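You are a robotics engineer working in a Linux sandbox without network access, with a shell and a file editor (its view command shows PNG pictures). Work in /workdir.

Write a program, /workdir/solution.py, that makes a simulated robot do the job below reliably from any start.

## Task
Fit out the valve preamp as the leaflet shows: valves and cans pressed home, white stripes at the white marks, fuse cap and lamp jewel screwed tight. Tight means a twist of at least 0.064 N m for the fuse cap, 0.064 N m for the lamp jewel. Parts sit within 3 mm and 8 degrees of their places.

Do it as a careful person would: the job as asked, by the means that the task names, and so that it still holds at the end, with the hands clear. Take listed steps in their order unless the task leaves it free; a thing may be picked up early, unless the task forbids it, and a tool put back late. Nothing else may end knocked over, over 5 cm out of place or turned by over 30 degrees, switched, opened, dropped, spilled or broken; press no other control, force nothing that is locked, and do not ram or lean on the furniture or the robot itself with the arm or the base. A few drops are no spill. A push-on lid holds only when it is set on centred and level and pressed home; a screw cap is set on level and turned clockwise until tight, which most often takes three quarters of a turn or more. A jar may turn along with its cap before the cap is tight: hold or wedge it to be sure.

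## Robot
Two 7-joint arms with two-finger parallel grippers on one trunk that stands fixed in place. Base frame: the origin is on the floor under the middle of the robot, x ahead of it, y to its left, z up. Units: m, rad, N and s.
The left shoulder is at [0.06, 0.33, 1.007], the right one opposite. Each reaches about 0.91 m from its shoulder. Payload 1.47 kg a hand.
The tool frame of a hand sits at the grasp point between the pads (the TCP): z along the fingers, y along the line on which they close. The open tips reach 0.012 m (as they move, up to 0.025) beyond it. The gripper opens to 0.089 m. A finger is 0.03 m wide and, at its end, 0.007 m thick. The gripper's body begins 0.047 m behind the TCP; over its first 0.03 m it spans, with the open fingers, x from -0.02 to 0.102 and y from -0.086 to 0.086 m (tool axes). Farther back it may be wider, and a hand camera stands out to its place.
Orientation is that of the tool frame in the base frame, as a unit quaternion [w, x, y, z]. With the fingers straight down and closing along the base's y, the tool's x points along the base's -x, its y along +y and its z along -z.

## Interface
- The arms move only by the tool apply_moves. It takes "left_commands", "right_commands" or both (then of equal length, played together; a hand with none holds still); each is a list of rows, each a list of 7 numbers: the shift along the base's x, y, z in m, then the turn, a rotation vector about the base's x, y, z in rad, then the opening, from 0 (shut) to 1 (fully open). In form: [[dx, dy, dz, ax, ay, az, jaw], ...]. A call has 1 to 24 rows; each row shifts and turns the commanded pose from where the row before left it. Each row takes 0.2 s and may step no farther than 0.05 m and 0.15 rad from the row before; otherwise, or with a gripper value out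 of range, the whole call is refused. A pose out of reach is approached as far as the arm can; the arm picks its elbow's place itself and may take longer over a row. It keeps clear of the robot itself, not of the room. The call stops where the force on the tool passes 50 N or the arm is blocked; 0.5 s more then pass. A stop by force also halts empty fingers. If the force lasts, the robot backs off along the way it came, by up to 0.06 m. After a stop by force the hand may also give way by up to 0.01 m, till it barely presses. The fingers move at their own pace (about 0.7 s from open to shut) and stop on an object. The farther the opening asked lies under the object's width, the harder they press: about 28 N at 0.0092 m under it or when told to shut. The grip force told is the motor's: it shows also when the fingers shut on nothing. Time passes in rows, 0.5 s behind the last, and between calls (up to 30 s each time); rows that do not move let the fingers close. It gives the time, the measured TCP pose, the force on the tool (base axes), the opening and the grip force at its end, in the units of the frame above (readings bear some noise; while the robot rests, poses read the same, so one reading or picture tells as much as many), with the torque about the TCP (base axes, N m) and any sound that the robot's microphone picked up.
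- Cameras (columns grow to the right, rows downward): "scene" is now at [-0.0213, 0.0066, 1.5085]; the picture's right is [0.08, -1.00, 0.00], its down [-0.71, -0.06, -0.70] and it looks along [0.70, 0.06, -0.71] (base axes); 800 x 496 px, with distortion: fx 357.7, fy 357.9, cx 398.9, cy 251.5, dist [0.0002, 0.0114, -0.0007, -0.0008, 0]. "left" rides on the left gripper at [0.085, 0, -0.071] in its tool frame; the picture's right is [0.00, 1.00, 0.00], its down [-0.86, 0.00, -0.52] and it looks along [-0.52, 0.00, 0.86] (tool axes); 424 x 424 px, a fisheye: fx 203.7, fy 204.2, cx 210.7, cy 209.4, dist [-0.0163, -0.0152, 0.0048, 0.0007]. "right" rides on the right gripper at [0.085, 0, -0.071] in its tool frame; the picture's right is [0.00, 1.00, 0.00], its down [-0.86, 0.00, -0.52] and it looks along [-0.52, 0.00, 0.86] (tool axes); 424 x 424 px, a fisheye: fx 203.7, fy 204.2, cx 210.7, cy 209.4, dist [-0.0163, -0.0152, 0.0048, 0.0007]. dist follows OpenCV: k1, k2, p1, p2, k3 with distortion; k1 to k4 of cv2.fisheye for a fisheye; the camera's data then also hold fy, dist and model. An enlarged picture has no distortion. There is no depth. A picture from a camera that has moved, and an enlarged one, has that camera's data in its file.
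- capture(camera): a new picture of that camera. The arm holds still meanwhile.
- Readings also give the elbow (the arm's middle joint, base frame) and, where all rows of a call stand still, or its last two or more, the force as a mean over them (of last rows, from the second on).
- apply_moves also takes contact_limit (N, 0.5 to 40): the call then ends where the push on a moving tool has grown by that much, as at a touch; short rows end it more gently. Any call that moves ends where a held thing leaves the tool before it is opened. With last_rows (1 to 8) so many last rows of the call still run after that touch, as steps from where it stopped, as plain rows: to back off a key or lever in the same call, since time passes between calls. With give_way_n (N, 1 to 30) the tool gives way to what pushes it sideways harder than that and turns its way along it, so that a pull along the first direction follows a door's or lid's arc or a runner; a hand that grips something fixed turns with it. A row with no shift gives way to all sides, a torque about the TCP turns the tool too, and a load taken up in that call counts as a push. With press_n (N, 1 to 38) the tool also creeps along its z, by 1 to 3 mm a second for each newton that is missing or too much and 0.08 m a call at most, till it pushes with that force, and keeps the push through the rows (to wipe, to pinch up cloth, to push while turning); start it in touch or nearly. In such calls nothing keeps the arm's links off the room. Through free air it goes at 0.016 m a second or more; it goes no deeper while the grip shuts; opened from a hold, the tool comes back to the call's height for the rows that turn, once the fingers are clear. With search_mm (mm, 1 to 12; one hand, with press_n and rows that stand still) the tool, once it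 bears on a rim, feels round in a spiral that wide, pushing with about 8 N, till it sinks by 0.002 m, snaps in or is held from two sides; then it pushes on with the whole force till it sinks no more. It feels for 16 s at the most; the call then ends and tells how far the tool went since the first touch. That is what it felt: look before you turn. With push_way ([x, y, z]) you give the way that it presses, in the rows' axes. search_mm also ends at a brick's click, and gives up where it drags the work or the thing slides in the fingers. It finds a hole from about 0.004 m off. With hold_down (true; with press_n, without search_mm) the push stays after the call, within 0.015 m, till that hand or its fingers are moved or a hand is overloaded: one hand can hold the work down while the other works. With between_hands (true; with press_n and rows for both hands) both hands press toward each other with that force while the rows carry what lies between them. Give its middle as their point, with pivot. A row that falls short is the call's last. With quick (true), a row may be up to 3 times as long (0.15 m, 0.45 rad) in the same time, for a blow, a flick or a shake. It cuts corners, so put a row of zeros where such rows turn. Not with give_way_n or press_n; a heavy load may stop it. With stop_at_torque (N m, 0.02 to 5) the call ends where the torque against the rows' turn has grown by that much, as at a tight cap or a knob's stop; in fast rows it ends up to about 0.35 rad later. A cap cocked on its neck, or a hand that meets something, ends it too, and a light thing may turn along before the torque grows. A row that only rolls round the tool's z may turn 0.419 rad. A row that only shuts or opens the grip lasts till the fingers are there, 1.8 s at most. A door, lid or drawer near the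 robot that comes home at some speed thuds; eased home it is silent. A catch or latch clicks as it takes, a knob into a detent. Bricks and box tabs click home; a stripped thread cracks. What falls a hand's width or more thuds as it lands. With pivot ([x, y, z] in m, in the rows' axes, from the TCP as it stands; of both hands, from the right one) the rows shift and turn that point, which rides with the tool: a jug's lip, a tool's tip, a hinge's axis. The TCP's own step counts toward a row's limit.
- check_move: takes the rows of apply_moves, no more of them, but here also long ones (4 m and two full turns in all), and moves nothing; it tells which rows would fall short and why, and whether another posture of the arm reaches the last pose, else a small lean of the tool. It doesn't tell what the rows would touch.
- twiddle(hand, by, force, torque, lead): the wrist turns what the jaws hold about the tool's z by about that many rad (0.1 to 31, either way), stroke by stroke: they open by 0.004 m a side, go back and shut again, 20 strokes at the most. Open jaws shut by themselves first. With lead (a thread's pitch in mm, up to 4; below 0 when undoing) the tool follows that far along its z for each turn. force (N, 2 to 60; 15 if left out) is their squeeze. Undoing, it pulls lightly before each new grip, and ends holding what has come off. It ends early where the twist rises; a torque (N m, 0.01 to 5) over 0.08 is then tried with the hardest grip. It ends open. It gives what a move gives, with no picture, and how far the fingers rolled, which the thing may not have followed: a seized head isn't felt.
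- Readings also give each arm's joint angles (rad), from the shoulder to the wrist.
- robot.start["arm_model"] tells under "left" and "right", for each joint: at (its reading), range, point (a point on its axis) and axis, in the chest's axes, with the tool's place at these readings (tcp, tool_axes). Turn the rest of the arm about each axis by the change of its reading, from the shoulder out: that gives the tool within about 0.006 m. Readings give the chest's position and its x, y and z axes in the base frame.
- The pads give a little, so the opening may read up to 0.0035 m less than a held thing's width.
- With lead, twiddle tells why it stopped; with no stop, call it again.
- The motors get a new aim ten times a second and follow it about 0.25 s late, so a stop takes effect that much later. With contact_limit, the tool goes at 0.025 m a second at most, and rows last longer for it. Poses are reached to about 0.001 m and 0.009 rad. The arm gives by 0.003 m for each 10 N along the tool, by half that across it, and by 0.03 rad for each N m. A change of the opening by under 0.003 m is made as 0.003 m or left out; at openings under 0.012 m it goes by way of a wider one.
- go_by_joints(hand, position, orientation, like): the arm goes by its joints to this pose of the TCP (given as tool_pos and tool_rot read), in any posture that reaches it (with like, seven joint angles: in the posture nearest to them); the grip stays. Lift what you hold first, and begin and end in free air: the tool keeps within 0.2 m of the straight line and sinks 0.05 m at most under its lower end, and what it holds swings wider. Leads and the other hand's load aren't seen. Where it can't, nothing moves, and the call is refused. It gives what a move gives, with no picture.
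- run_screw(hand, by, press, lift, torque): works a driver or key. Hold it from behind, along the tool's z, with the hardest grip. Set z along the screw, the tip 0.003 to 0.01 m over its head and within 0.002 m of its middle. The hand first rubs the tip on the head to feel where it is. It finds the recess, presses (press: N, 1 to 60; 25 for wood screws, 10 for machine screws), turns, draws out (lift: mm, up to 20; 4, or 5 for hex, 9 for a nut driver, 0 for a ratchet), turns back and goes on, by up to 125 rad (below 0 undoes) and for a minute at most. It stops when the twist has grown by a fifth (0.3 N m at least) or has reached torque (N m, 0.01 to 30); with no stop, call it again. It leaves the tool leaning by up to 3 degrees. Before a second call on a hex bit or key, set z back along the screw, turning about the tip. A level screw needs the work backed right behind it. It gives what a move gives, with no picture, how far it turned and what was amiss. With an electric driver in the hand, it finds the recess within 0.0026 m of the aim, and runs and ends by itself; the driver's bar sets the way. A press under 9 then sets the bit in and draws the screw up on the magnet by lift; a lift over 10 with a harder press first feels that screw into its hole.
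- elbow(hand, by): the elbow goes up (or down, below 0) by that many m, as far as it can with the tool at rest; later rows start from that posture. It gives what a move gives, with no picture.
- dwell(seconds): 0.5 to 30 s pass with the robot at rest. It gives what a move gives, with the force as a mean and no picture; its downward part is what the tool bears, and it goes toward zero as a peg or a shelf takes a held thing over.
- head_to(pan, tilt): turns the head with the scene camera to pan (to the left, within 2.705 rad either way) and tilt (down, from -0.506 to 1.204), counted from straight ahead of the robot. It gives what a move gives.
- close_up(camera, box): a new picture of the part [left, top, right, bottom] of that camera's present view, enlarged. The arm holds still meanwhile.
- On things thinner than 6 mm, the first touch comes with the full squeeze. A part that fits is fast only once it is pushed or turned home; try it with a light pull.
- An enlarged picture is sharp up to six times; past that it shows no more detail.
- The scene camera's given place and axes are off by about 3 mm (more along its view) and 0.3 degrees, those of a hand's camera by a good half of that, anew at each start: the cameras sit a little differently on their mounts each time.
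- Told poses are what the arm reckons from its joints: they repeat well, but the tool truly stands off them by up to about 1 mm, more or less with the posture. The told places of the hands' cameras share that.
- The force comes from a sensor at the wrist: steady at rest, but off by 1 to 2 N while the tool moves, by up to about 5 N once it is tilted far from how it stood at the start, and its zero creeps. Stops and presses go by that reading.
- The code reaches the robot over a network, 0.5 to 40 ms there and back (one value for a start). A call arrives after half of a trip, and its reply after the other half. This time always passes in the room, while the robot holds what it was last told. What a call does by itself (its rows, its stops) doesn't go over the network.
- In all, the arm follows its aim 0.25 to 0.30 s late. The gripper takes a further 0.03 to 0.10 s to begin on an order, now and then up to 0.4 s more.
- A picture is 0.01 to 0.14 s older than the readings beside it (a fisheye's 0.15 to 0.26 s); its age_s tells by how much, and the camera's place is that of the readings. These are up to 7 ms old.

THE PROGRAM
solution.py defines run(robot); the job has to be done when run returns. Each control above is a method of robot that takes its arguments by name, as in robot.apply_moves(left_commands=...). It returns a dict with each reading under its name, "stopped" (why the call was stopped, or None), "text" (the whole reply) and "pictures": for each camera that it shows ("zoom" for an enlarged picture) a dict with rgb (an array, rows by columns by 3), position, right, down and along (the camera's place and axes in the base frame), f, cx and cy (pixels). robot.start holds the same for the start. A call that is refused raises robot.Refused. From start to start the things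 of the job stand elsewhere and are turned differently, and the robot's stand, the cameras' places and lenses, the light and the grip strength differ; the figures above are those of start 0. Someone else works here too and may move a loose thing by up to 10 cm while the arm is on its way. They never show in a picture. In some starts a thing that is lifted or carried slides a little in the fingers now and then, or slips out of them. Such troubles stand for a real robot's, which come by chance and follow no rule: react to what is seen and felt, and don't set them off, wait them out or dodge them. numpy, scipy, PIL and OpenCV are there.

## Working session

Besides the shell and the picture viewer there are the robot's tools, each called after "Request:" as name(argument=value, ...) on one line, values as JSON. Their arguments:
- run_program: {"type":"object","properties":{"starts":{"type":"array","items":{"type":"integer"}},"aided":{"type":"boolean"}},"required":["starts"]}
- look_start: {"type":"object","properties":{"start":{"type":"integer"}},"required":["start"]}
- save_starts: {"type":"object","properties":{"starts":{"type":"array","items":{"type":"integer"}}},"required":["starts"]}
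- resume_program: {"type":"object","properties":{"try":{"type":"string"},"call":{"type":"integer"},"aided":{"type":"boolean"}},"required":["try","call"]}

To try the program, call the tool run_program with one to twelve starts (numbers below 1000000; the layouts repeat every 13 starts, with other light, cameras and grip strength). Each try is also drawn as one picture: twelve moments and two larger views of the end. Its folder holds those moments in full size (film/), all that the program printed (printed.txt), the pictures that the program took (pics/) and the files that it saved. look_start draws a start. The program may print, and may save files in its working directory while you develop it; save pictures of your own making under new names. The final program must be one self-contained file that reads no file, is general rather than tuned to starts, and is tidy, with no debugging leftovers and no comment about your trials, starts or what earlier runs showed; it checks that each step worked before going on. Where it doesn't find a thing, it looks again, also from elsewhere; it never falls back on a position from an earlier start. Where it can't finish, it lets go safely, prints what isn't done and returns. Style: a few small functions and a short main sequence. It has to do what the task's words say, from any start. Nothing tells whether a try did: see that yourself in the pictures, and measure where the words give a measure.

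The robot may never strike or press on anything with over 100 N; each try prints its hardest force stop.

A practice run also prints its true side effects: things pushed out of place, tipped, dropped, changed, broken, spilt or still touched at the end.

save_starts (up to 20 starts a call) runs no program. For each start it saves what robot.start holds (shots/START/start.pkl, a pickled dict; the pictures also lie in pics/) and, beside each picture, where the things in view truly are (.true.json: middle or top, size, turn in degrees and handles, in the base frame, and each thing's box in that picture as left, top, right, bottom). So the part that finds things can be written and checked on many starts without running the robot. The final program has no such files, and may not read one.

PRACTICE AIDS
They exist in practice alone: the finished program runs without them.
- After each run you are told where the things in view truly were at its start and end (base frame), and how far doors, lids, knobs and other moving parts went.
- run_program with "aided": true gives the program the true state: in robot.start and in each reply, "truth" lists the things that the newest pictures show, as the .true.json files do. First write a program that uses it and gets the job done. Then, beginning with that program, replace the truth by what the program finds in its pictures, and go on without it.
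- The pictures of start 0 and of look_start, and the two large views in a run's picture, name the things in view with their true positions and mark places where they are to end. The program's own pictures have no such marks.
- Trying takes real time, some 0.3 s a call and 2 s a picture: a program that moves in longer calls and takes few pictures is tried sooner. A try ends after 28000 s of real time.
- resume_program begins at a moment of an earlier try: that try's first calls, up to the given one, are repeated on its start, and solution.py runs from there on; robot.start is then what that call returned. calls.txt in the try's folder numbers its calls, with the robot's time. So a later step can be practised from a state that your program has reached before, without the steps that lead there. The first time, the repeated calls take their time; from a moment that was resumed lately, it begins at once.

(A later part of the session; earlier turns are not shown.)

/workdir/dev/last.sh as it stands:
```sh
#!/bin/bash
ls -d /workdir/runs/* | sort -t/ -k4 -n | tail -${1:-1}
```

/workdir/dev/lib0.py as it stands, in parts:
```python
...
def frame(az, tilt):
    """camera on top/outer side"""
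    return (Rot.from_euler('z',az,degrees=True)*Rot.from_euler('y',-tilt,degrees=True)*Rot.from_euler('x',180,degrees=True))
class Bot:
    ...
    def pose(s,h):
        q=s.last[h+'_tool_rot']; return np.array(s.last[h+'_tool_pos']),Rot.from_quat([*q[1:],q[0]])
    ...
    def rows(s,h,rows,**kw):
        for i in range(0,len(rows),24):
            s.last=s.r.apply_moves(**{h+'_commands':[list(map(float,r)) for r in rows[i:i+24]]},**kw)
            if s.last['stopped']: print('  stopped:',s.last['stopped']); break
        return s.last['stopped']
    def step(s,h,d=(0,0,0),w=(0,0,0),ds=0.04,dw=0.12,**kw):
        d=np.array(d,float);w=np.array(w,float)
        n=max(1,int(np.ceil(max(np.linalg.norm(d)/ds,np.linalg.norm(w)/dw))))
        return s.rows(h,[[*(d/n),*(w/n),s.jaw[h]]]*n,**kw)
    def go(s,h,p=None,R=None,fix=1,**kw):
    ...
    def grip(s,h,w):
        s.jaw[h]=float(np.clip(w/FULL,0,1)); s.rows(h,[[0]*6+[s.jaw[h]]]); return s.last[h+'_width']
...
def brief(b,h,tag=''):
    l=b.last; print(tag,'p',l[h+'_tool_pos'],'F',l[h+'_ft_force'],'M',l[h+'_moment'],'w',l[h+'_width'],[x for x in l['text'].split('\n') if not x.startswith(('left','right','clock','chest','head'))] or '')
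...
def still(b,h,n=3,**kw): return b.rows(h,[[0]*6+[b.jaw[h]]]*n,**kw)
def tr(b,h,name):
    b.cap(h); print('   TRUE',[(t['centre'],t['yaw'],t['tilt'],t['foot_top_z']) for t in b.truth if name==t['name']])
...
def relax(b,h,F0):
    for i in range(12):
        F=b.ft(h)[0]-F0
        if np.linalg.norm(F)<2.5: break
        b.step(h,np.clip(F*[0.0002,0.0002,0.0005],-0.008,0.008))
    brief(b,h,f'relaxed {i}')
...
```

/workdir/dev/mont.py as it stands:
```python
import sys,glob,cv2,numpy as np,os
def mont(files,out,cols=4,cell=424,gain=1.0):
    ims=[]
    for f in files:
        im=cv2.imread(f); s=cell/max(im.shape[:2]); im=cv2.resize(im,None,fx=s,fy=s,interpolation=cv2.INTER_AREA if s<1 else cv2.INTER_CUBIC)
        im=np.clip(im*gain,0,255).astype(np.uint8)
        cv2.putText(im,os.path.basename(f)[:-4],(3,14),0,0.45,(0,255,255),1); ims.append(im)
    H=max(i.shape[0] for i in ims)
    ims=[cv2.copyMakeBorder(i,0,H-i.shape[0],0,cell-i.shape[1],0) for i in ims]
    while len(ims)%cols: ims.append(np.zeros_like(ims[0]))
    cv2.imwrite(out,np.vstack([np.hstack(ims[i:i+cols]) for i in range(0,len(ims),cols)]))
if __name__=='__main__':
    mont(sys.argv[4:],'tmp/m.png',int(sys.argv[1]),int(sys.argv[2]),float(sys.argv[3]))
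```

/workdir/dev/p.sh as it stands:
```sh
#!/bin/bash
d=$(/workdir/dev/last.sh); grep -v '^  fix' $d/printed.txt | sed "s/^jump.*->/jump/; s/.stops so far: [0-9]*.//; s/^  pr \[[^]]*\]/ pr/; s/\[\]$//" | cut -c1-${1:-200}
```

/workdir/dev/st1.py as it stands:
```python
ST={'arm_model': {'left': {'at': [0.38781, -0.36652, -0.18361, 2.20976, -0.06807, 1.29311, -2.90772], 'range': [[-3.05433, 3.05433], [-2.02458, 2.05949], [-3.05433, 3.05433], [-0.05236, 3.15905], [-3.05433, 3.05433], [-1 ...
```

```bash
cd /workdir; d=$(dev/last.sh); dev/p.sh | head -60;  python3 dev/mont.py 4 424 1.3 $(ls $d/pics/*zoom.png | tail -n 12 )
```

```text
jump [0.131, -0.702, 0.007, 1.775, 0.009, 2.063, 0.14] [-0.0882, 0.3489, 1.265] [-0.0001  0.0002 -0.0001] 345.0 None
jump [0.908, 0.871, -0.026, 1.314, -0.037, 0.346, 0.091] [0.2201, -0.1271, 1.155] [ 0.0007 -0.0007  0.0013] 348.7 None
  stopped: stopped in row 3 (right hand): the force on the tool passed its limit at 50 N (the readings are from after the stop); the commanded pose is now the measured one
grip p [0.5823, 0.307, 0.7896] F [0.6, -0.3, 0.8] M [-0.08, 0.06, 0.03] w 0.0065 [ the hardest at 50 N']
   TRUE [([0.586, 0.311, 0.904], -107.0, 0, [0.888, 0.92])]
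jump [0.443, 0.515, -0.093, 1.738, -0.066, 0.288, 0.173] [0.2341, -0.2531, 1.236] [ 0.      0.001  -0.0008] 357.8 None
   TRUE [([0.779, -0.083, 0.837], -140.0, 1, [0.821, 0.853])]
 pr 1.8 p [0.7727, -0.0838, 0.8638] F [0.2, 0.2, 0.2] M [-0.03, 0.02, 0.0] w 0.0065 [ the hardest at 50 N']
 pr -0.3 p [0.7725, -0.084, 0.8617] F [0.2, 0.3, 0.3] M [-0.04, 0.04, 0.0] w 0.0065 [ the hardest at 50 N']
 pr -2.3 p [0.7727, -0.0838, 0.8597] F [0.1, 0.1, 0.4] M [-0.02, 0.03, 0.01] w 0.0065 [ the hardest at 50 N']
 pr -3.5 p [0.7729, -0.0836, 0.8585] F [-0.5, -0.1, 3.1] M [-0.03, 0.05, 0.0] w 0.0065 [ the hardest at 50 N']
 pr -3.5 p [0.7732, -0.0835, 0.8585] F [-1.3, -0.4, 5.1] M [-0.05, 0.07, 0.0] w 0.0065 [ the hardest at 50 N']
 pr -3.6 p [0.7731, -0.0835, 0.8584] F [-1.9, -0.8, 7.9] M [-0.07, 0.05, 0.0] w 0.0065 [ the hardest at 50 N']
   TRUE [([0.779, -0.082, 0.83], -140.0, 1, [0.814, 0.846])]
relaxed 2 p [0.7717, -0.0838, 0.8585] F [0.8, 0.3, 2.1] M [-0.02, 0.01, 0.0] w 0.0065 [ the hardest at 50 N']
   TRUE [([0.76, -0.117, 0.799], 70.0, 90, [0.795, 0.803])]
jump [0.478, 0.08, -0.148, 2.445, -1.016, 0.274, 1.447] [0.1299, -0.3019, 1.2952] [ 0.0003 -0.0003 -0.0004] 374.4 None
grip p [0.5507, -0.1681, 0.7715] F [0.0, -0.1, 0.2] M [0.01, 0.01, 0.01] w 0.0208 [ the hardest at 50 N']
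jump [0.222, 0.894, 0.218, 1.145, 0.162, 0.663, -0.656] [0.3121, -0.2617, 1.1509] [ 0.0002 -0.     -0.0002] 382.3 None
 pr -4.4 p [0.7751, -0.0235, 0.8436] F [0.5, 0.2, 0.1] M [-0.05, 0.05, 0.03] w 0.0208 [ the hardest at 50 N']
 pr -6.7 p [0.7753, -0.0236, 0.8413] F [0.5, 0.2, 0.2] M [-0.05, 0.06, 0.03] w 0.0208 [ the hardest at 50 N']
 pr -8.8 p [0.775, -0.0235, 0.8392] F [0.4, 0.3, 0.3] M [-0.07, 0.06, 0.03] w 0.0208 [ the hardest at 50 N']
 pr -10.1 p [0.7753, -0.0236, 0.8379] F [2.8, 0.8, 1.5] M [-0.04, -0.01, 0.05] w 0.0208 [ the hardest at 50 N']
 pr -11.5 p [0.7751, -0.0238, 0.8365] F [5.3, 2.3, 0.6] M [0.04, -0.21, 0.02] w 0.0208 [ the hardest at 50 N']
 pr -12.8 p [0.7755, -0.0237, 0.8352] F [-0.5, -1.3, 4.3] M [-0.12, 0.01, 0.03] w 0.0205 [ the hardest at 50 N']
 pr -12.8 p [0.7755, -0.0237, 0.8352] F [-2.6, -2.3, 7.6] M [-0.14, 0.1, 0.04] w 0.0205 [ the hardest at 50 N']
   TRUE [([0.776, -0.024, 0.816], -50.0, 0, [0.804, 0.829])]
```

View /workdir/tmp/m.png

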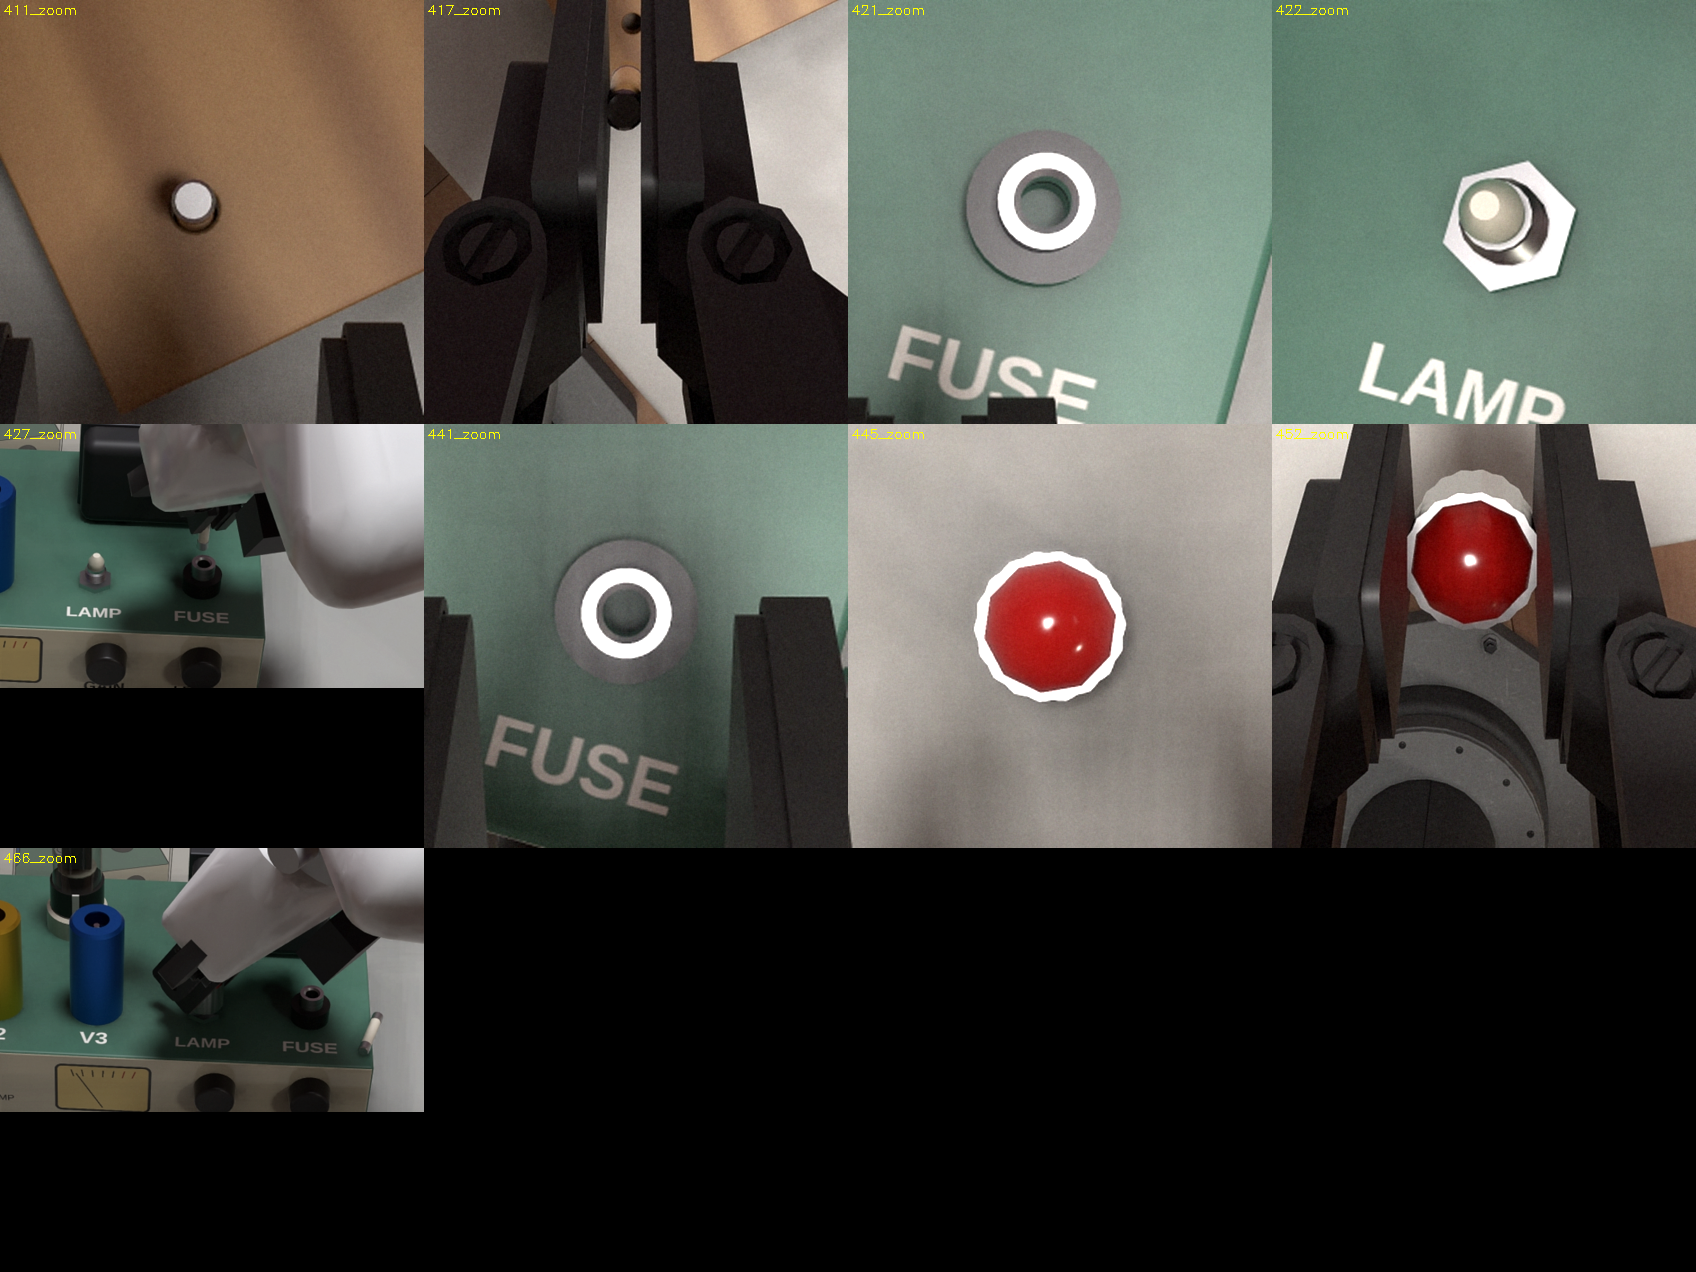

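```bash
cd /workdir; tail -5 runs/011_start1/calls.txt; cat > dev/e8.py <<'EOF'
def run(robot):
    b=Bot(robot); b.st=ST; h='right'; b.jaw[h]=0
    relax(b,h,np.array([0.5,0.2,0.1]))
    for k in range(6):
        for j in range(4):
            st=b.step(h,w=(0,0,-np.radians(15)),dw=0.05,press_n=4,push_way=[0,0,-1],stop_at_torque=0.12); brief(b,h,f'turn{k}.{j} az {b.pose(h)[1].as_euler("ZYX",degrees=True)[0]:.0f}')
            if st: break
        tr(b,h,'lamp jewel')
        if st: break
        b.grip(h,0.032); brief(b,h,'open'); p=b.pose(h)[0]; b.go(h,p,frame(50,30)); b.grip(h,0); brief(b,h,'shut')
EOF
cat dev/lib0.py dev/st1.py dev/e8.py > solution.py
```

```text
418 390.4 s apply_moves
419 391.1 s apply_moves
420 391.1 s capture
421 391.2 s capture
422 391.2 s close_up
```

Request:
resume_program(try="runs/011_start1", call=419, aided=true)

```text
start 1: the program ran to its end; ended at 453 s after 43 calls; force stops 1, the hardest at 50 N; side effects: va jewel is still touched; va can3 is still touched; picture: runs/012_start1/film.png
truly, at the start (base frame, m): valve preamp middle [0.811, 0.031, 0.797], turned -91.0 degrees; output valve middle [0.728, 0.343, 0.799], turned -52.0 degrees; rectifier valve middle [0.707, 0.274, 0.789], turned -157.0 degrees; small valve middle [0.644, 0.293, 0.782], turned -107.0 degrees; small valve middle [0.664, 0.362, 0.782], turned -107.0 degrees; small valve middle [0.607, 0.379, 0.782], turned -107.0 degrees; shield can middle [0.693, -0.159, 0.772], turned -103.0 degrees; shield can middle [0.623, -0.22, 0.772], turned -111.0 degrees; shield can middle [0.648, -0.093, 0.772], turned -101.0 degrees; fuse cap middle [0.693, -0.229, 0.753], turned -115.0 degrees; lamp jewel middle [0.551, -0.168, 0.752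], turned -108.0 degrees; door lever middle [0.339, 0.522, 1.021], turned to -0.0 degrees (shut 0.0, open 40.0); short block middle [0.567, -0.572, 0.755], turned -92.0 degrees; short block middle [0.569, -0.5, 0.755], turned -88.0 degrees; short block middle [0.566, -0.644, 0.755], turned -94.0 degrees; valve holder middle [0.658, 0.326, 0.75], turned -107.0 degrees
truly, at the end (base frame, m): valve preamp middle [0.81, 0.031, 0.797], turned -91.0 degrees; fuse middle [0.76, -0.117, 0.799], turned 69.0 degrees; output valve middle [0.852, 0.13, 0.85], turned -90.0 degrees; rectifier valve middle [0.852, 0.052, 0.84], turned -90.0 degrees; small valve middle [0.777, 0.037, 0.827], turned -91.0 degrees; shield can middle [0.778, 0.151, 0.828], turned -94.0 degrees; shield can middle [0.777, 0.094, 0.828], turned -104.0 degrees; shield can middle [0.777, 0.037, 0.828], turned -93.0 degrees; fuse cap middle [0.693, -0.229, 0.753], turned -115.0 degrees; lamp jewel middle [0.776, -0.024, 0.815], turned 9.0 degrees; preamp leaflet middle [1.029, -0.008, 0.873], turned -94.0 degrees; extra tall block middle [0.727, -0.278, 0.792], turned -94.0 degrees; tall block middle [0.648, -0.285, 0.78], turned -87.0 degrees; door lever middle [0.339, 0.522, 1.021], turned to -0.0 degrees (shut 0.0, open 40.0); extra tall block middle [0.722, -0.348, 0.792], turned -91.0 degrees; tall block middle [0.569, -0.283, 0.78], turned -94.0 degrees
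truly, parts that move: door lever turns from 0 (shut) to 40 (open) degrees: -0 at the start, -0 to -0 on the way, -0 at the end; door turns from 0 (shut) to 100 (open) degrees: 0 at the start, 0 to 0 on the way, 0 at the end
hardest at 50 N']
turn2.1 az 20 p [0.7755, -0.0239, 0.8324] F [-3.4, 0.7, 4.4] M [-0.07, 0.19, 0.01] w 0.0205 ['stops so far: 4, the hardest at 50 N']
turn2.2 az 5 p [0.7755, -0.0239, 0.8324] F [-1.8, 1.1, 2.8] M [-0.03, 0.08, 0.0] w 0.0205 ['stops so far: 4, the hardest at 50 N']
turn2.3 az -10 p [0.7755, -0.0239, 0.8323] F [-2.4, 1.1, 4.0] M [-0.03, 0.15, -0.01] w 0.0205 ['stops so far: 4, the hardest at 50 N']
   TRUE [([0.776, -0.024, 0.815], 130.0, 0, [0.803, 0.828])]
open p [0.7755, -0.024, 0.8321] F [0.3, 0.1, 0.4] M [-0.01, 0.06, 0.0] w 0.0325 ['stops so far: 4, the hardest at 50 N']
  fix [-0.0005  0.0003  0.0026] [0.0005 0.0072 0.0062]
shut p [0.7759, -0.024, 0.8321] F [1.1, 0.8, 0.7] M [-0.04, 0.01, 0.04] w 0.0208 ['stops so far: 4, the hardest at 50 N']
turn3.0 az 35 p [0.7758, -0.0239, 0.832] F [-1.2, -0.4, 4.1] M [-0.05, 0.13, 0.04] w 0.0205 ['stops so far: 4, the hardest at 50 N']
turn3.1 az 20 p [0.7759, -0.0239, 0.8319] F [-1.8, -0.6, 4.3] M [-0.06, 0.08, 0.02] w 0.0205 ['stops so far: 4, the hardest at 50 N']
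turn3.2 az 5 p [0.7759, -0.0239, 0.8318] F [-2.2, -0.1, 4.4] M [-0.02, 0.09, 0.02] w 0.0205 ['stops so far: 4, the hardest at 50 N']
turn3.3 az -10 p [0.7758, -0.0239, 0.8317] F [-2.0, -0.5, 4.5] M [-0.01, 0.09, 0.01] w 0.0205 ['stops so far: 4, the hardest at 50 N']
   TRUE [([0.776, -0.024, 0.815], 68.0, 0, [0.803, 0.828])]
open p [0.7758, -0.024, 0.8315] F [0.1, -0.1, 0.2] M [0.02, 0.01, 0.02] w 0.0325 ['stops so far: 4, the hardest at 50 N']
  fix [-0.0004 -0.0004  0.0008] [ 0.0063  0.0041 -0.0018]
shut p [0.7754, -0.024, 0.8298] F [0.6, 0.1, 0.3] M [-0.05, 0.05, 0.02] w 0.0208 ['stops so far: 4, the hardest at 50 N']
turn4.0 az 35 p [0.7752, -0.0239, 0.8297] F [-1.0, -1.0, 2.9] M [-0.08, 0.14, 0.03] w 0.0208 ['stops so far: 4, the hardest at 50 N']
turn4.1 az 20 p [0.7752, -0.0237, 0.8297] F [-1.1, 0.0, 4.4] M [-0.1, 0.17, 0.02] w 0.0208 ['stops so far: 4, the hardest at 50 N']
turn4.2 az 5 p [0.7749, -0.0237, 0.8296] F [-1.1, -0.4, 3.4] M [-0.08, 0.11, 0.01] w 0.0208 ['stops so far: 4, the hardest at 50 N']
  stopped: stopped in row 6 (right hand): the torque grew by the amount asked; the commanded pose is now the measured one
turn4.3 az -10 p [0.7748, -0.0236, 0.8295] F [0.1, -0.8, 0.5] M [0.09, 0.01, 0.07] w 0.0208 ['stops so far: 4, the hardest at 50 N', 'stopped in row 6 (right hand): the torque grew by the amount asked; the commanded pose is now the measured one']
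   TRUE [([0.776, -0.024, 0.815], 9.0, 0, [0.802, 0.827])]
```

```bash
cd /workdir; dev/p.sh 260 | sed "s/\[ the hardest at 50 N'//" | head -60
```

```text
relaxed 2 p [0.7756, -0.0237, 0.8355] F [1.2, 0.3, 1.7] M [-0.1, -0.07, 0.05] w 0.0205 ]
turn0.0 az 35 p [0.7755, -0.0237, 0.8354] F [0.1, -0.3, 3.4] M [-0.08, 0.08, 0.03] w 0.0205 ]
turn0.1 az 20 p [0.7756, -0.0236, 0.8353] F [-0.5, -0.6, 3.5] M [-0.04, 0.09, 0.02] w 0.0205 ]
turn0.2 az 5 p [0.7755, -0.0236, 0.8352] F [-1.2, -0.3, 3.7] M [-0.03, 0.06, 0.01] w 0.0205 ]
turn0.3 az -10 p [0.7756, -0.0236, 0.8351] F [-0.4, 0.0, 3.5] M [-0.03, 0.06, 0.01] w 0.0205 ]
   TRUE [([0.776, -0.024, 0.816], -112.0, 0, [0.803, 0.828])]
open p [0.7755, -0.0237, 0.8328] F [-0.1, 0.1, 0.4] M [0.0, 0.01, 0.0] w 0.0325 ]
shut p [0.7757, -0.0237, 0.832] F [1.0, -0.1, 0.4] M [-0.04, 0.05, 0.03] w 0.0208 ]
turn1.0 az 35 p [0.7757, -0.0236, 0.8319] F [-0.8, -1.3, 3.3] M [0.15, 0.19, 0.02] w 0.0208 ]
turn1.1 az 20 p [0.7757, -0.0236, 0.8318] F [-1.1, -1.1, 3.3] M [-0.04, 0.13, 0.02] w 0.0208 ]
turn1.2 az 5 p [0.7756, -0.0236, 0.8317] F [-1.6, -1.2, 4.2] M [-0.05, 0.12, 0.02] w 0.0208 ]
turn1.3 az -10 p [0.7756, -0.0236, 0.8316] F [-1.6, -1.3, 4.0] M [-0.01, 0.12, 0.02] w 0.0208 ]
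   TRUE [([0.776, -0.024, 0.816], -172.0, 0, [0.803, 0.828])]
open p [0.7755, -0.0233, 0.8319] F [-0.1, -0.4, 0.6] M [0.02, 0.02, 0.02] w 0.0319 ]
shut p [0.7757, -0.024, 0.8328] F [-1.0, 1.5, 0.3] M [-0.03, 0.12, 0.04] w 0.0205 ]
turn2.0 az 35 p [0.7756, -0.0239, 0.8325] F [-2.3, 0.5, 3.0] M [0.0, 0.17, 0.03] w 0.0205 ]
turn2.1 az 20 p [0.7755, -0.0239, 0.8324] F [-3.4, 0.7, 4.4] M [-0.07, 0.19, 0.01] w 0.0205 ]
turn2.2 az 5 p [0.7755, -0.0239, 0.8324] F [-1.8, 1.1, 2.8] M [-0.03, 0.08, 0.0] w 0.0205 ]
turn2.3 az -10 p [0.7755, -0.0239, 0.8323] F [-2.4, 1.1, 4.0] M [-0.03, 0.15, -0.01] w 0.0205 ]
   TRUE [([0.776, -0.024, 0.815], 130.0, 0, [0.803, 0.828])]
open p [0.7755, -0.024, 0.8321] F [0.3, 0.1, 0.4] M [-0.01, 0.06, 0.0] w 0.0325 ]
shut p [0.7759, -0.024, 0.8321] F [1.1, 0.8, 0.7] M [-0.04, 0.01, 0.04] w 0.0208 ]
turn3.0 az 35 p [0.7758, -0.0239, 0.832] F [-1.2, -0.4, 4.1] M [-0.05, 0.13, 0.04] w 0.0205 ]
turn3.1 az 20 p [0.7759, -0.0239, 0.8319] F [-1.8, -0.6, 4.3] M [-0.06, 0.08, 0.02] w 0.0205 ]
turn3.2 az 5 p [0.7759, -0.0239, 0.8318] F [-2.2, -0.1, 4.4] M [-0.02, 0.09, 0.02] w 0.0205 ]
turn3.3 az -10 p [0.7758, -0.0239, 0.8317] F [-2.0, -0.5, 4.5] M [-0.01, 0.09, 0.01] w 0.0205 ]
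   TRUE [([0.776, -0.024, 0.815], 68.0, 0, [0.803, 0.828])]
open p [0.7758, -0.024, 0.8315] F [0.1, -0.1, 0.2] M [0.02, 0.01, 0.02] w 0.0325 ]
shut p [0.7754, -0.024, 0.8298] F [0.6, 0.1, 0.3] M [-0.05, 0.05, 0.02] w 0.0208 ]
turn4.0 az 35 p [0.7752, -0.0239, 0.8297] F [-1.0, -1.0, 2.9] M [-0.08, 0.14, 0.03] w 0.0208 ]
turn4.1 az 20 p [0.7752, -0.0237, 0.8297] F [-1.1, 0.0, 4.4] M [-0.1, 0.17, 0.02] w 0.0208 ]
turn4.2 az 5 p [0.7749, -0.0237, 0.8296] F [-1.1, -0.4, 3.4] M [-0.08, 0.11, 0.01] w 0.0208 ]
  stopped: stopped in row 6 (right hand): the torque grew by the amount asked; the commanded pose is now the measured one
turn4.3 az -10 p [0.7748, -0.0236, 0.8295] F [0.1, -0.8, 0.5] M [0.09, 0.01, 0.07] w 0.0208 , 'stopped in row 6 (right hand): the torque grew by the amount asked; the commanded pose is now the measured one']
   TRUE [([0.776, -0.024, 0.815], 9.0, 0, [0.802, 0.827])]
```

```bash
cd /workdir; tail -2 runs/012_start1/calls.txt; cat > dev/e8.py <<'EOF'
def run(robot):
    b=Bot(robot); b.st=ST; h='right'; b.jaw[h]=0
    p=np.array([0.7757,-0.0238,0.834])
    for k in range(2):
        b.grip(h,0.032); b.go(h,p); b.go(h,p,frame(65,30)); still(b,h,8); brief(b,h,'free'); b.grip(h,0); still(b,h,8); brief(b,h,'shut')
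        for j in range(14):
            b.rows(h,[[0,0,0,0,0,-np.radians(3),0]]+[[0]*7]*6); brief(b,h,f'az {b.pose(h)[1].as_euler("ZYX",degrees=True)[0]:.1f}')
            if j%4==3: tr(b,h,'lamp jewel')
        tr(b,h,'lamp jewel')
EOF
cat dev/lib0.py dev/st1.py dev/e8.py > solution.py
```

```text
461 452.8 s apply_moves
462 452.8 s capture
```

Request:
resume_program(try="runs/012_start1", call=461, aided=true)

```text
start 1: the program ran to its end; ended at 530 s after 52 calls; force stops 0; side effects: va jewel is still touched; picture: runs/013_start1/film.png
truly, at the start (base frame, m): valve preamp middle [0.811, 0.031, 0.797], turned -91.0 degrees; output valve middle [0.728, 0.343, 0.799], turned -52.0 degrees; rectifier valve middle [0.707, 0.274, 0.789], turned -157.0 degrees; small valve middle [0.644, 0.293, 0.782], turned -107.0 degrees; small valve middle [0.664, 0.362, 0.782], turned -107.0 degrees; small valve middle [0.607, 0.379, 0.782], turned -107.0 degrees; shield can middle [0.693, -0.159, 0.772], turned -103.0 degrees; shield can middle [0.623, -0.22, 0.772], turned -111.0 degrees; shield can middle [0.648, -0.093, 0.772], turned -101.0 degrees; fuse cap middle [0.693, -0.229, 0.753], turned -115.0 degrees; lamp jewel middle [0.551, -0.168, 0.752], turned -108.0 degrees; door lever middle [0.339, 0.522, 1.021], turned to -0.0 degrees (shut 0.0, open 40.0); short block middle [0.567, -0.572, 0.755], turned -92.0 degrees; short block middle [0.569, -0.5, 0.755], turned -88.0 degrees; short block middle [0.566, -0.644, 0.755], turned -94.0 degrees; valve holder middle [0.658, 0.326, 0.75], turned -107.0 degrees
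truly, at the end (base frame, m): valve preamp middle [0.81, 0.031, 0.797], turned -91.0 degrees; fuse middle [0.76, -0.118, 0.799], turned 69.0 degrees; output valve middle [0.852, 0.13, 0.85], turned -90.0 degrees; rectifier valve middle [0.852, 0.052, 0.84], turned -90.0 degrees; small valve middle [0.777, 0.037, 0.827], turned -91.0 degrees; small valve middle [0.778, 0.094, 0.827], turned -121.0 degrees; shield can middle [0.778, 0.151, 0.828], turned -94.0 degrees; shield can middle [0.777, 0.094, 0.828], turned -104.0 degrees; shield can middle [0.777, 0.037, 0.828], turned -93.0 degrees; fuse cap middle [0.693, -0.229, 0.753], turned -115.0 degrees; lamp jewel middle [0.776, -0.024, 0.815], turned -80.0 degrees; preamp leaflet middle [1.029, -0.008, 0.873], turned -94.0 degrees; extra tall block middle [0.727, -0.278, 0.792], turned -94.0 degrees; tall block middle [0.648, -0.285, 0.78], turned -87.0 degrees; door lever middle [0.339, 0.522, 1.021], turned to -0.0 degrees (shut 0.0, open 40.0); extra tall block middle [0.722, -0.348, 0.792], turned -91.0 degrees
truly, parts that move: door lever turns from 0 (shut) to 40 (open) degrees: -0 at the start, -0 to -0 on the way, -0 at the end
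[0.1, -0.6, 0.1] M [-0.04, 0.0, 0.01] w 0.0208 ['stops so far: 4, the hardest at 50 N']
   TRUE [([0.776, -0.024, 0.815], -35.0, 0, [0.802, 0.827])]
  fix [0.0002 0.     0.0005] [0. 0. 0.]
  fix [-0.0005  0.0009 -0.0019] [ 0.0045 -0.0032  0.0012]
free p [0.7757, -0.0233, 0.8325] F [0.5, 0.2, 0.2] M [-0.04, 0.06, 0.04] w 0.0319 ['stops so far: 4, the hardest at 50 N']
shut p [0.7757, -0.0233, 0.8326] F [0.7, 0.3, 0.2] M [-0.06, 0.05, 0.05] w 0.0208 ['stops so far: 4, the hardest at 50 N']
az 62.0 p [0.7757, -0.0234, 0.8326] F [1.3, 0.2, 0.0] M [0.0, 0.06, 0.03] w 0.0208 ['stops so far: 4, the hardest at 50 N']
az 59.1 p [0.7758, -0.0234, 0.8326] F [1.3, 0.2, 0.6] M [-0.03, 0.06, 0.03] w 0.0205 ['stops so far: 4, the hardest at 50 N']
az 56.1 p [0.7758, -0.0233, 0.8326] F [1.4, -0.4, 0.1] M [0.0, 0.05, 0.03] w 0.0205 ['stops so far: 4, the hardest at 50 N']
az 53.0 p [0.7758, -0.0233, 0.8326] F [1.2, -0.3, 0.2] M [-0.03, 0.0, 0.03] w 0.0205 ['stops so far: 4, the hardest at 50 N']
   TRUE [([0.776, -0.024, 0.815], -48.0, 0, [0.802, 0.827])]
az 50.2 p [0.7758, -0.0233, 0.8326] F [1.3, -0.4, 0.1] M [-0.05, 0.02, 0.04] w 0.0205 ['stops so far: 4, the hardest at 50 N']
az 47.1 p [0.7758, -0.0233, 0.8326] F [1.3, -0.4, 0.2] M [-0.02, 0.05, 0.05] w 0.0205 ['stops so far: 4, the hardest at 50 N']
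az 44.0 p [0.7758, -0.0233, 0.8325] F [1.2, -0.1, 0.3] M [0.05, 0.1, 0.03] w 0.0205 ['stops so far: 4, the hardest at 50 N']
az 41.1 p [0.7759, -0.0232, 0.8325] F [1.0, -0.1, 0.2] M [0.08, 0.05, 0.03] w 0.0205 ['stops so far: 4, the hardest at 50 N']
   TRUE [([0.776, -0.024, 0.815], -61.0, 0, [0.802, 0.827])]
az 37.9 p [0.7759, -0.0233, 0.8325] F [2.5, -0.9, 0.1] M [0.04, 0.04, 0.04] w 0.0205 ['stops so far: 4, the hardest at 50 N']
az 34.7 p [0.7759, -0.0233, 0.8325] F [2.6, -1.4, 0.0] M [0.01, 0.02, 0.03] w 0.0205 ['stops so far: 4, the hardest at 50 N']
az 32.0 p [0.7759, -0.0233, 0.8325] F [2.4, -2.1, -0.1] M [0.06, 0.08, 0.02] w 0.0205 ['stops so far: 4, the hardest at 50 N']
az 28.9 p [0.7759, -0.0232, 0.8325] F [2.4, -1.9, 0.2] M [0.09, 0.02, 0.01] w 0.0205 ['stops so far: 4, the hardest at 50 N']
   TRUE [([0.776, -0.024, 0.815], -74.0, 0, [0.802, 0.827])]
az 26.0 p [0.7759, -0.0233, 0.8325] F [3.1, -1.8, 0.2] M [0.08, 0.02, 0.03] w 0.0205 ['stops so far: 4, the hardest at 50 N']
az 23.2 p [0.7758, -0.0232, 0.8325] F [3.0, -1.7, 0.1] M [0.09, 0.01, 0.01] w 0.0205 ['stops so far: 4, the hardest at 50 N']
   TRUE [([0.776, -0.024, 0.815], -80.0, 0, [0.802, 0.827])]
```

```bash
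cd /workdir; dev/p.sh 260 | sed "s/\[ the hardest at 50 N'//" | head -60
```

```text
free p [0.7759, -0.0236, 0.8329] F [0.4, 0.1, 0.1] M [-0.03, 0.04, 0.04] w 0.0319 ]
shut p [0.7755, -0.0241, 0.8334] F [0.5, 0.2, 0.2] M [-0.09, 0.05, 0.05] w 0.0208 ]
az 62.0 p [0.7755, -0.0241, 0.8334] F [0.9, 0.4, 0.3] M [-0.09, 0.03, 0.03] w 0.0208 ]
az 59.0 p [0.7755, -0.024, 0.8333] F [1.5, -0.2, 0.1] M [-0.04, 0.03, 0.05] w 0.0208 ]
az 56.1 p [0.7755, -0.024, 0.8333] F [0.6, 0.3, 0.1] M [-0.06, 0.04, 0.03] w 0.0208 ]
az 53.0 p [0.7755, -0.024, 0.8333] F [0.9, 0.2, 0.1] M [-0.06, 0.04, 0.03] w 0.0208 ]
   TRUE [([0.776, -0.024, 0.815], -5.0, 0, [0.802, 0.827])]
az 49.9 p [0.7755, -0.024, 0.8333] F [0.5, 0.4, 0.2] M [-0.06, 0.05, 0.03] w 0.0208 ]
az 47.1 p [0.7755, -0.024, 0.8333] F [0.7, 0.1, 0.3] M [-0.06, 0.02, 0.03] w 0.0208 ]
az 44.2 p [0.7755, -0.024, 0.8333] F [0.7, 0.0, 0.3] M [-0.06, 0.03, 0.04] w 0.0208 ]
az 41.1 p [0.7754, -0.0239, 0.8333] F [0.5, 0.2, 0.3] M [-0.06, 0.03, 0.02] w 0.0208 ]
   TRUE [([0.776, -0.024, 0.815], -17.0, 0, [0.802, 0.827])]
az 38.0 p [0.7754, -0.0239, 0.8333] F [0.5, 0.1, 0.4] M [-0.04, 0.04, 0.03] w 0.0208 ]
az 34.9 p [0.7754, -0.0239, 0.8332] F [0.7, 0.0, 0.3] M [-0.08, 0.02, 0.01] w 0.0208 ]
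az 32.2 p [0.7754, -0.0238, 0.8332] F [0.7, -0.5, 0.2] M [-0.04, 0.01, 0.02] w 0.0208 ]
az 29.0 p [0.7754, -0.0238, 0.8332] F [0.4, 0.0, 0.3] M [-0.04, 0.04, 0.01] w 0.0208 ]
   TRUE [([0.776, -0.024, 0.815], -29.0, 0, [0.802, 0.827])]
az 26.1 p [0.7754, -0.0238, 0.8332] F [0.4, -0.1, 0.1] M [-0.03, 0.01, 0.02] w 0.0208 ]
az 23.0 p [0.7754, -0.0238, 0.8332] F [0.1, -0.6, 0.1] M [-0.04, 0.0, 0.01] w 0.0208 ]
   TRUE [([0.776, -0.024, 0.815], -35.0, 0, [0.802, 0.827])]
free p [0.7757, -0.0233, 0.8325] F [0.5, 0.2, 0.2] M [-0.04, 0.06, 0.04] w 0.0319 ]
shut p [0.7757, -0.0233, 0.8326] F [0.7, 0.3, 0.2] M [-0.06, 0.05, 0.05] w 0.0208 ]
az 62.0 p [0.7757, -0.0234, 0.8326] F [1.3, 0.2, 0.0] M [0.0, 0.06, 0.03] w 0.0208 ]
az 59.1 p [0.7758, -0.0234, 0.8326] F [1.3, 0.2, 0.6] M [-0.03, 0.06, 0.03] w 0.0205 ]
az 56.1 p [0.7758, -0.0233, 0.8326] F [1.4, -0.4, 0.1] M [0.0, 0.05, 0.03] w 0.0205 ]
az 53.0 p [0.7758, -0.0233, 0.8326] F [1.2, -0.3, 0.2] M [-0.03, 0.0, 0.03] w 0.0205 ]
   TRUE [([0.776, -0.024, 0.815], -48.0, 0, [0.802, 0.827])]
az 50.2 p [0.7758, -0.0233, 0.8326] F [1.3, -0.4, 0.1] M [-0.05, 0.02, 0.04] w 0.0205 ]
az 47.1 p [0.7758, -0.0233, 0.8326] F [1.3, -0.4, 0.2] M [-0.02, 0.05, 0.05] w 0.0205 ]
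az 44.0 p [0.7758, -0.0233, 0.8325] F [1.2, -0.1, 0.3] M [0.05, 0.1, 0.03] w 0.0205 ]
az 41.1 p [0.7759, -0.0232, 0.8325] F [1.0, -0.1, 0.2] M [0.08, 0.05, 0.03] w 0.0205 ]
   TRUE [([0.776, -0.024, 0.815], -61.0, 0, [0.802, 0.827])]
az 37.9 p [0.7759, -0.0233, 0.8325] F [2.5, -0.9, 0.1] M [0.04, 0.04, 0.04] w 0.0205 ]
az 34.7 p [0.7759, -0.0233, 0.8325] F [2.6, -1.4, 0.0] M [0.01, 0.02, 0.03] w 0.0205 ]
az 32.0 p [0.7759, -0.0233, 0.8325] F [2.4, -2.1, -0.1] M [0.06, 0.08, 0.02] w 0.0205 ]
az 28.9 p [0.7759, -0.0232, 0.8325] F [2.4, -1.9, 0.2] M [0.09, 0.02, 0.01] w 0.0205 ]
   TRUE [([0.776, -0.024, 0.815], -74.0, 0, [0.802, 0.827])]
az 26.0 p [0.7759, -0.0233, 0.8325] F [3.1, -1.8, 0.2] M [0.08, 0.02, 0.03] w 0.0205 ]
az 23.2 p [0.7758, -0.0232, 0.8325] F [3.0, -1.7, 0.1] M [0.09, 0.01, 0.01] w 0.0205 ]
   TRUE [([0.776, -0.024, 0.815], -80.0, 0, [0.802, 0.827])]
```

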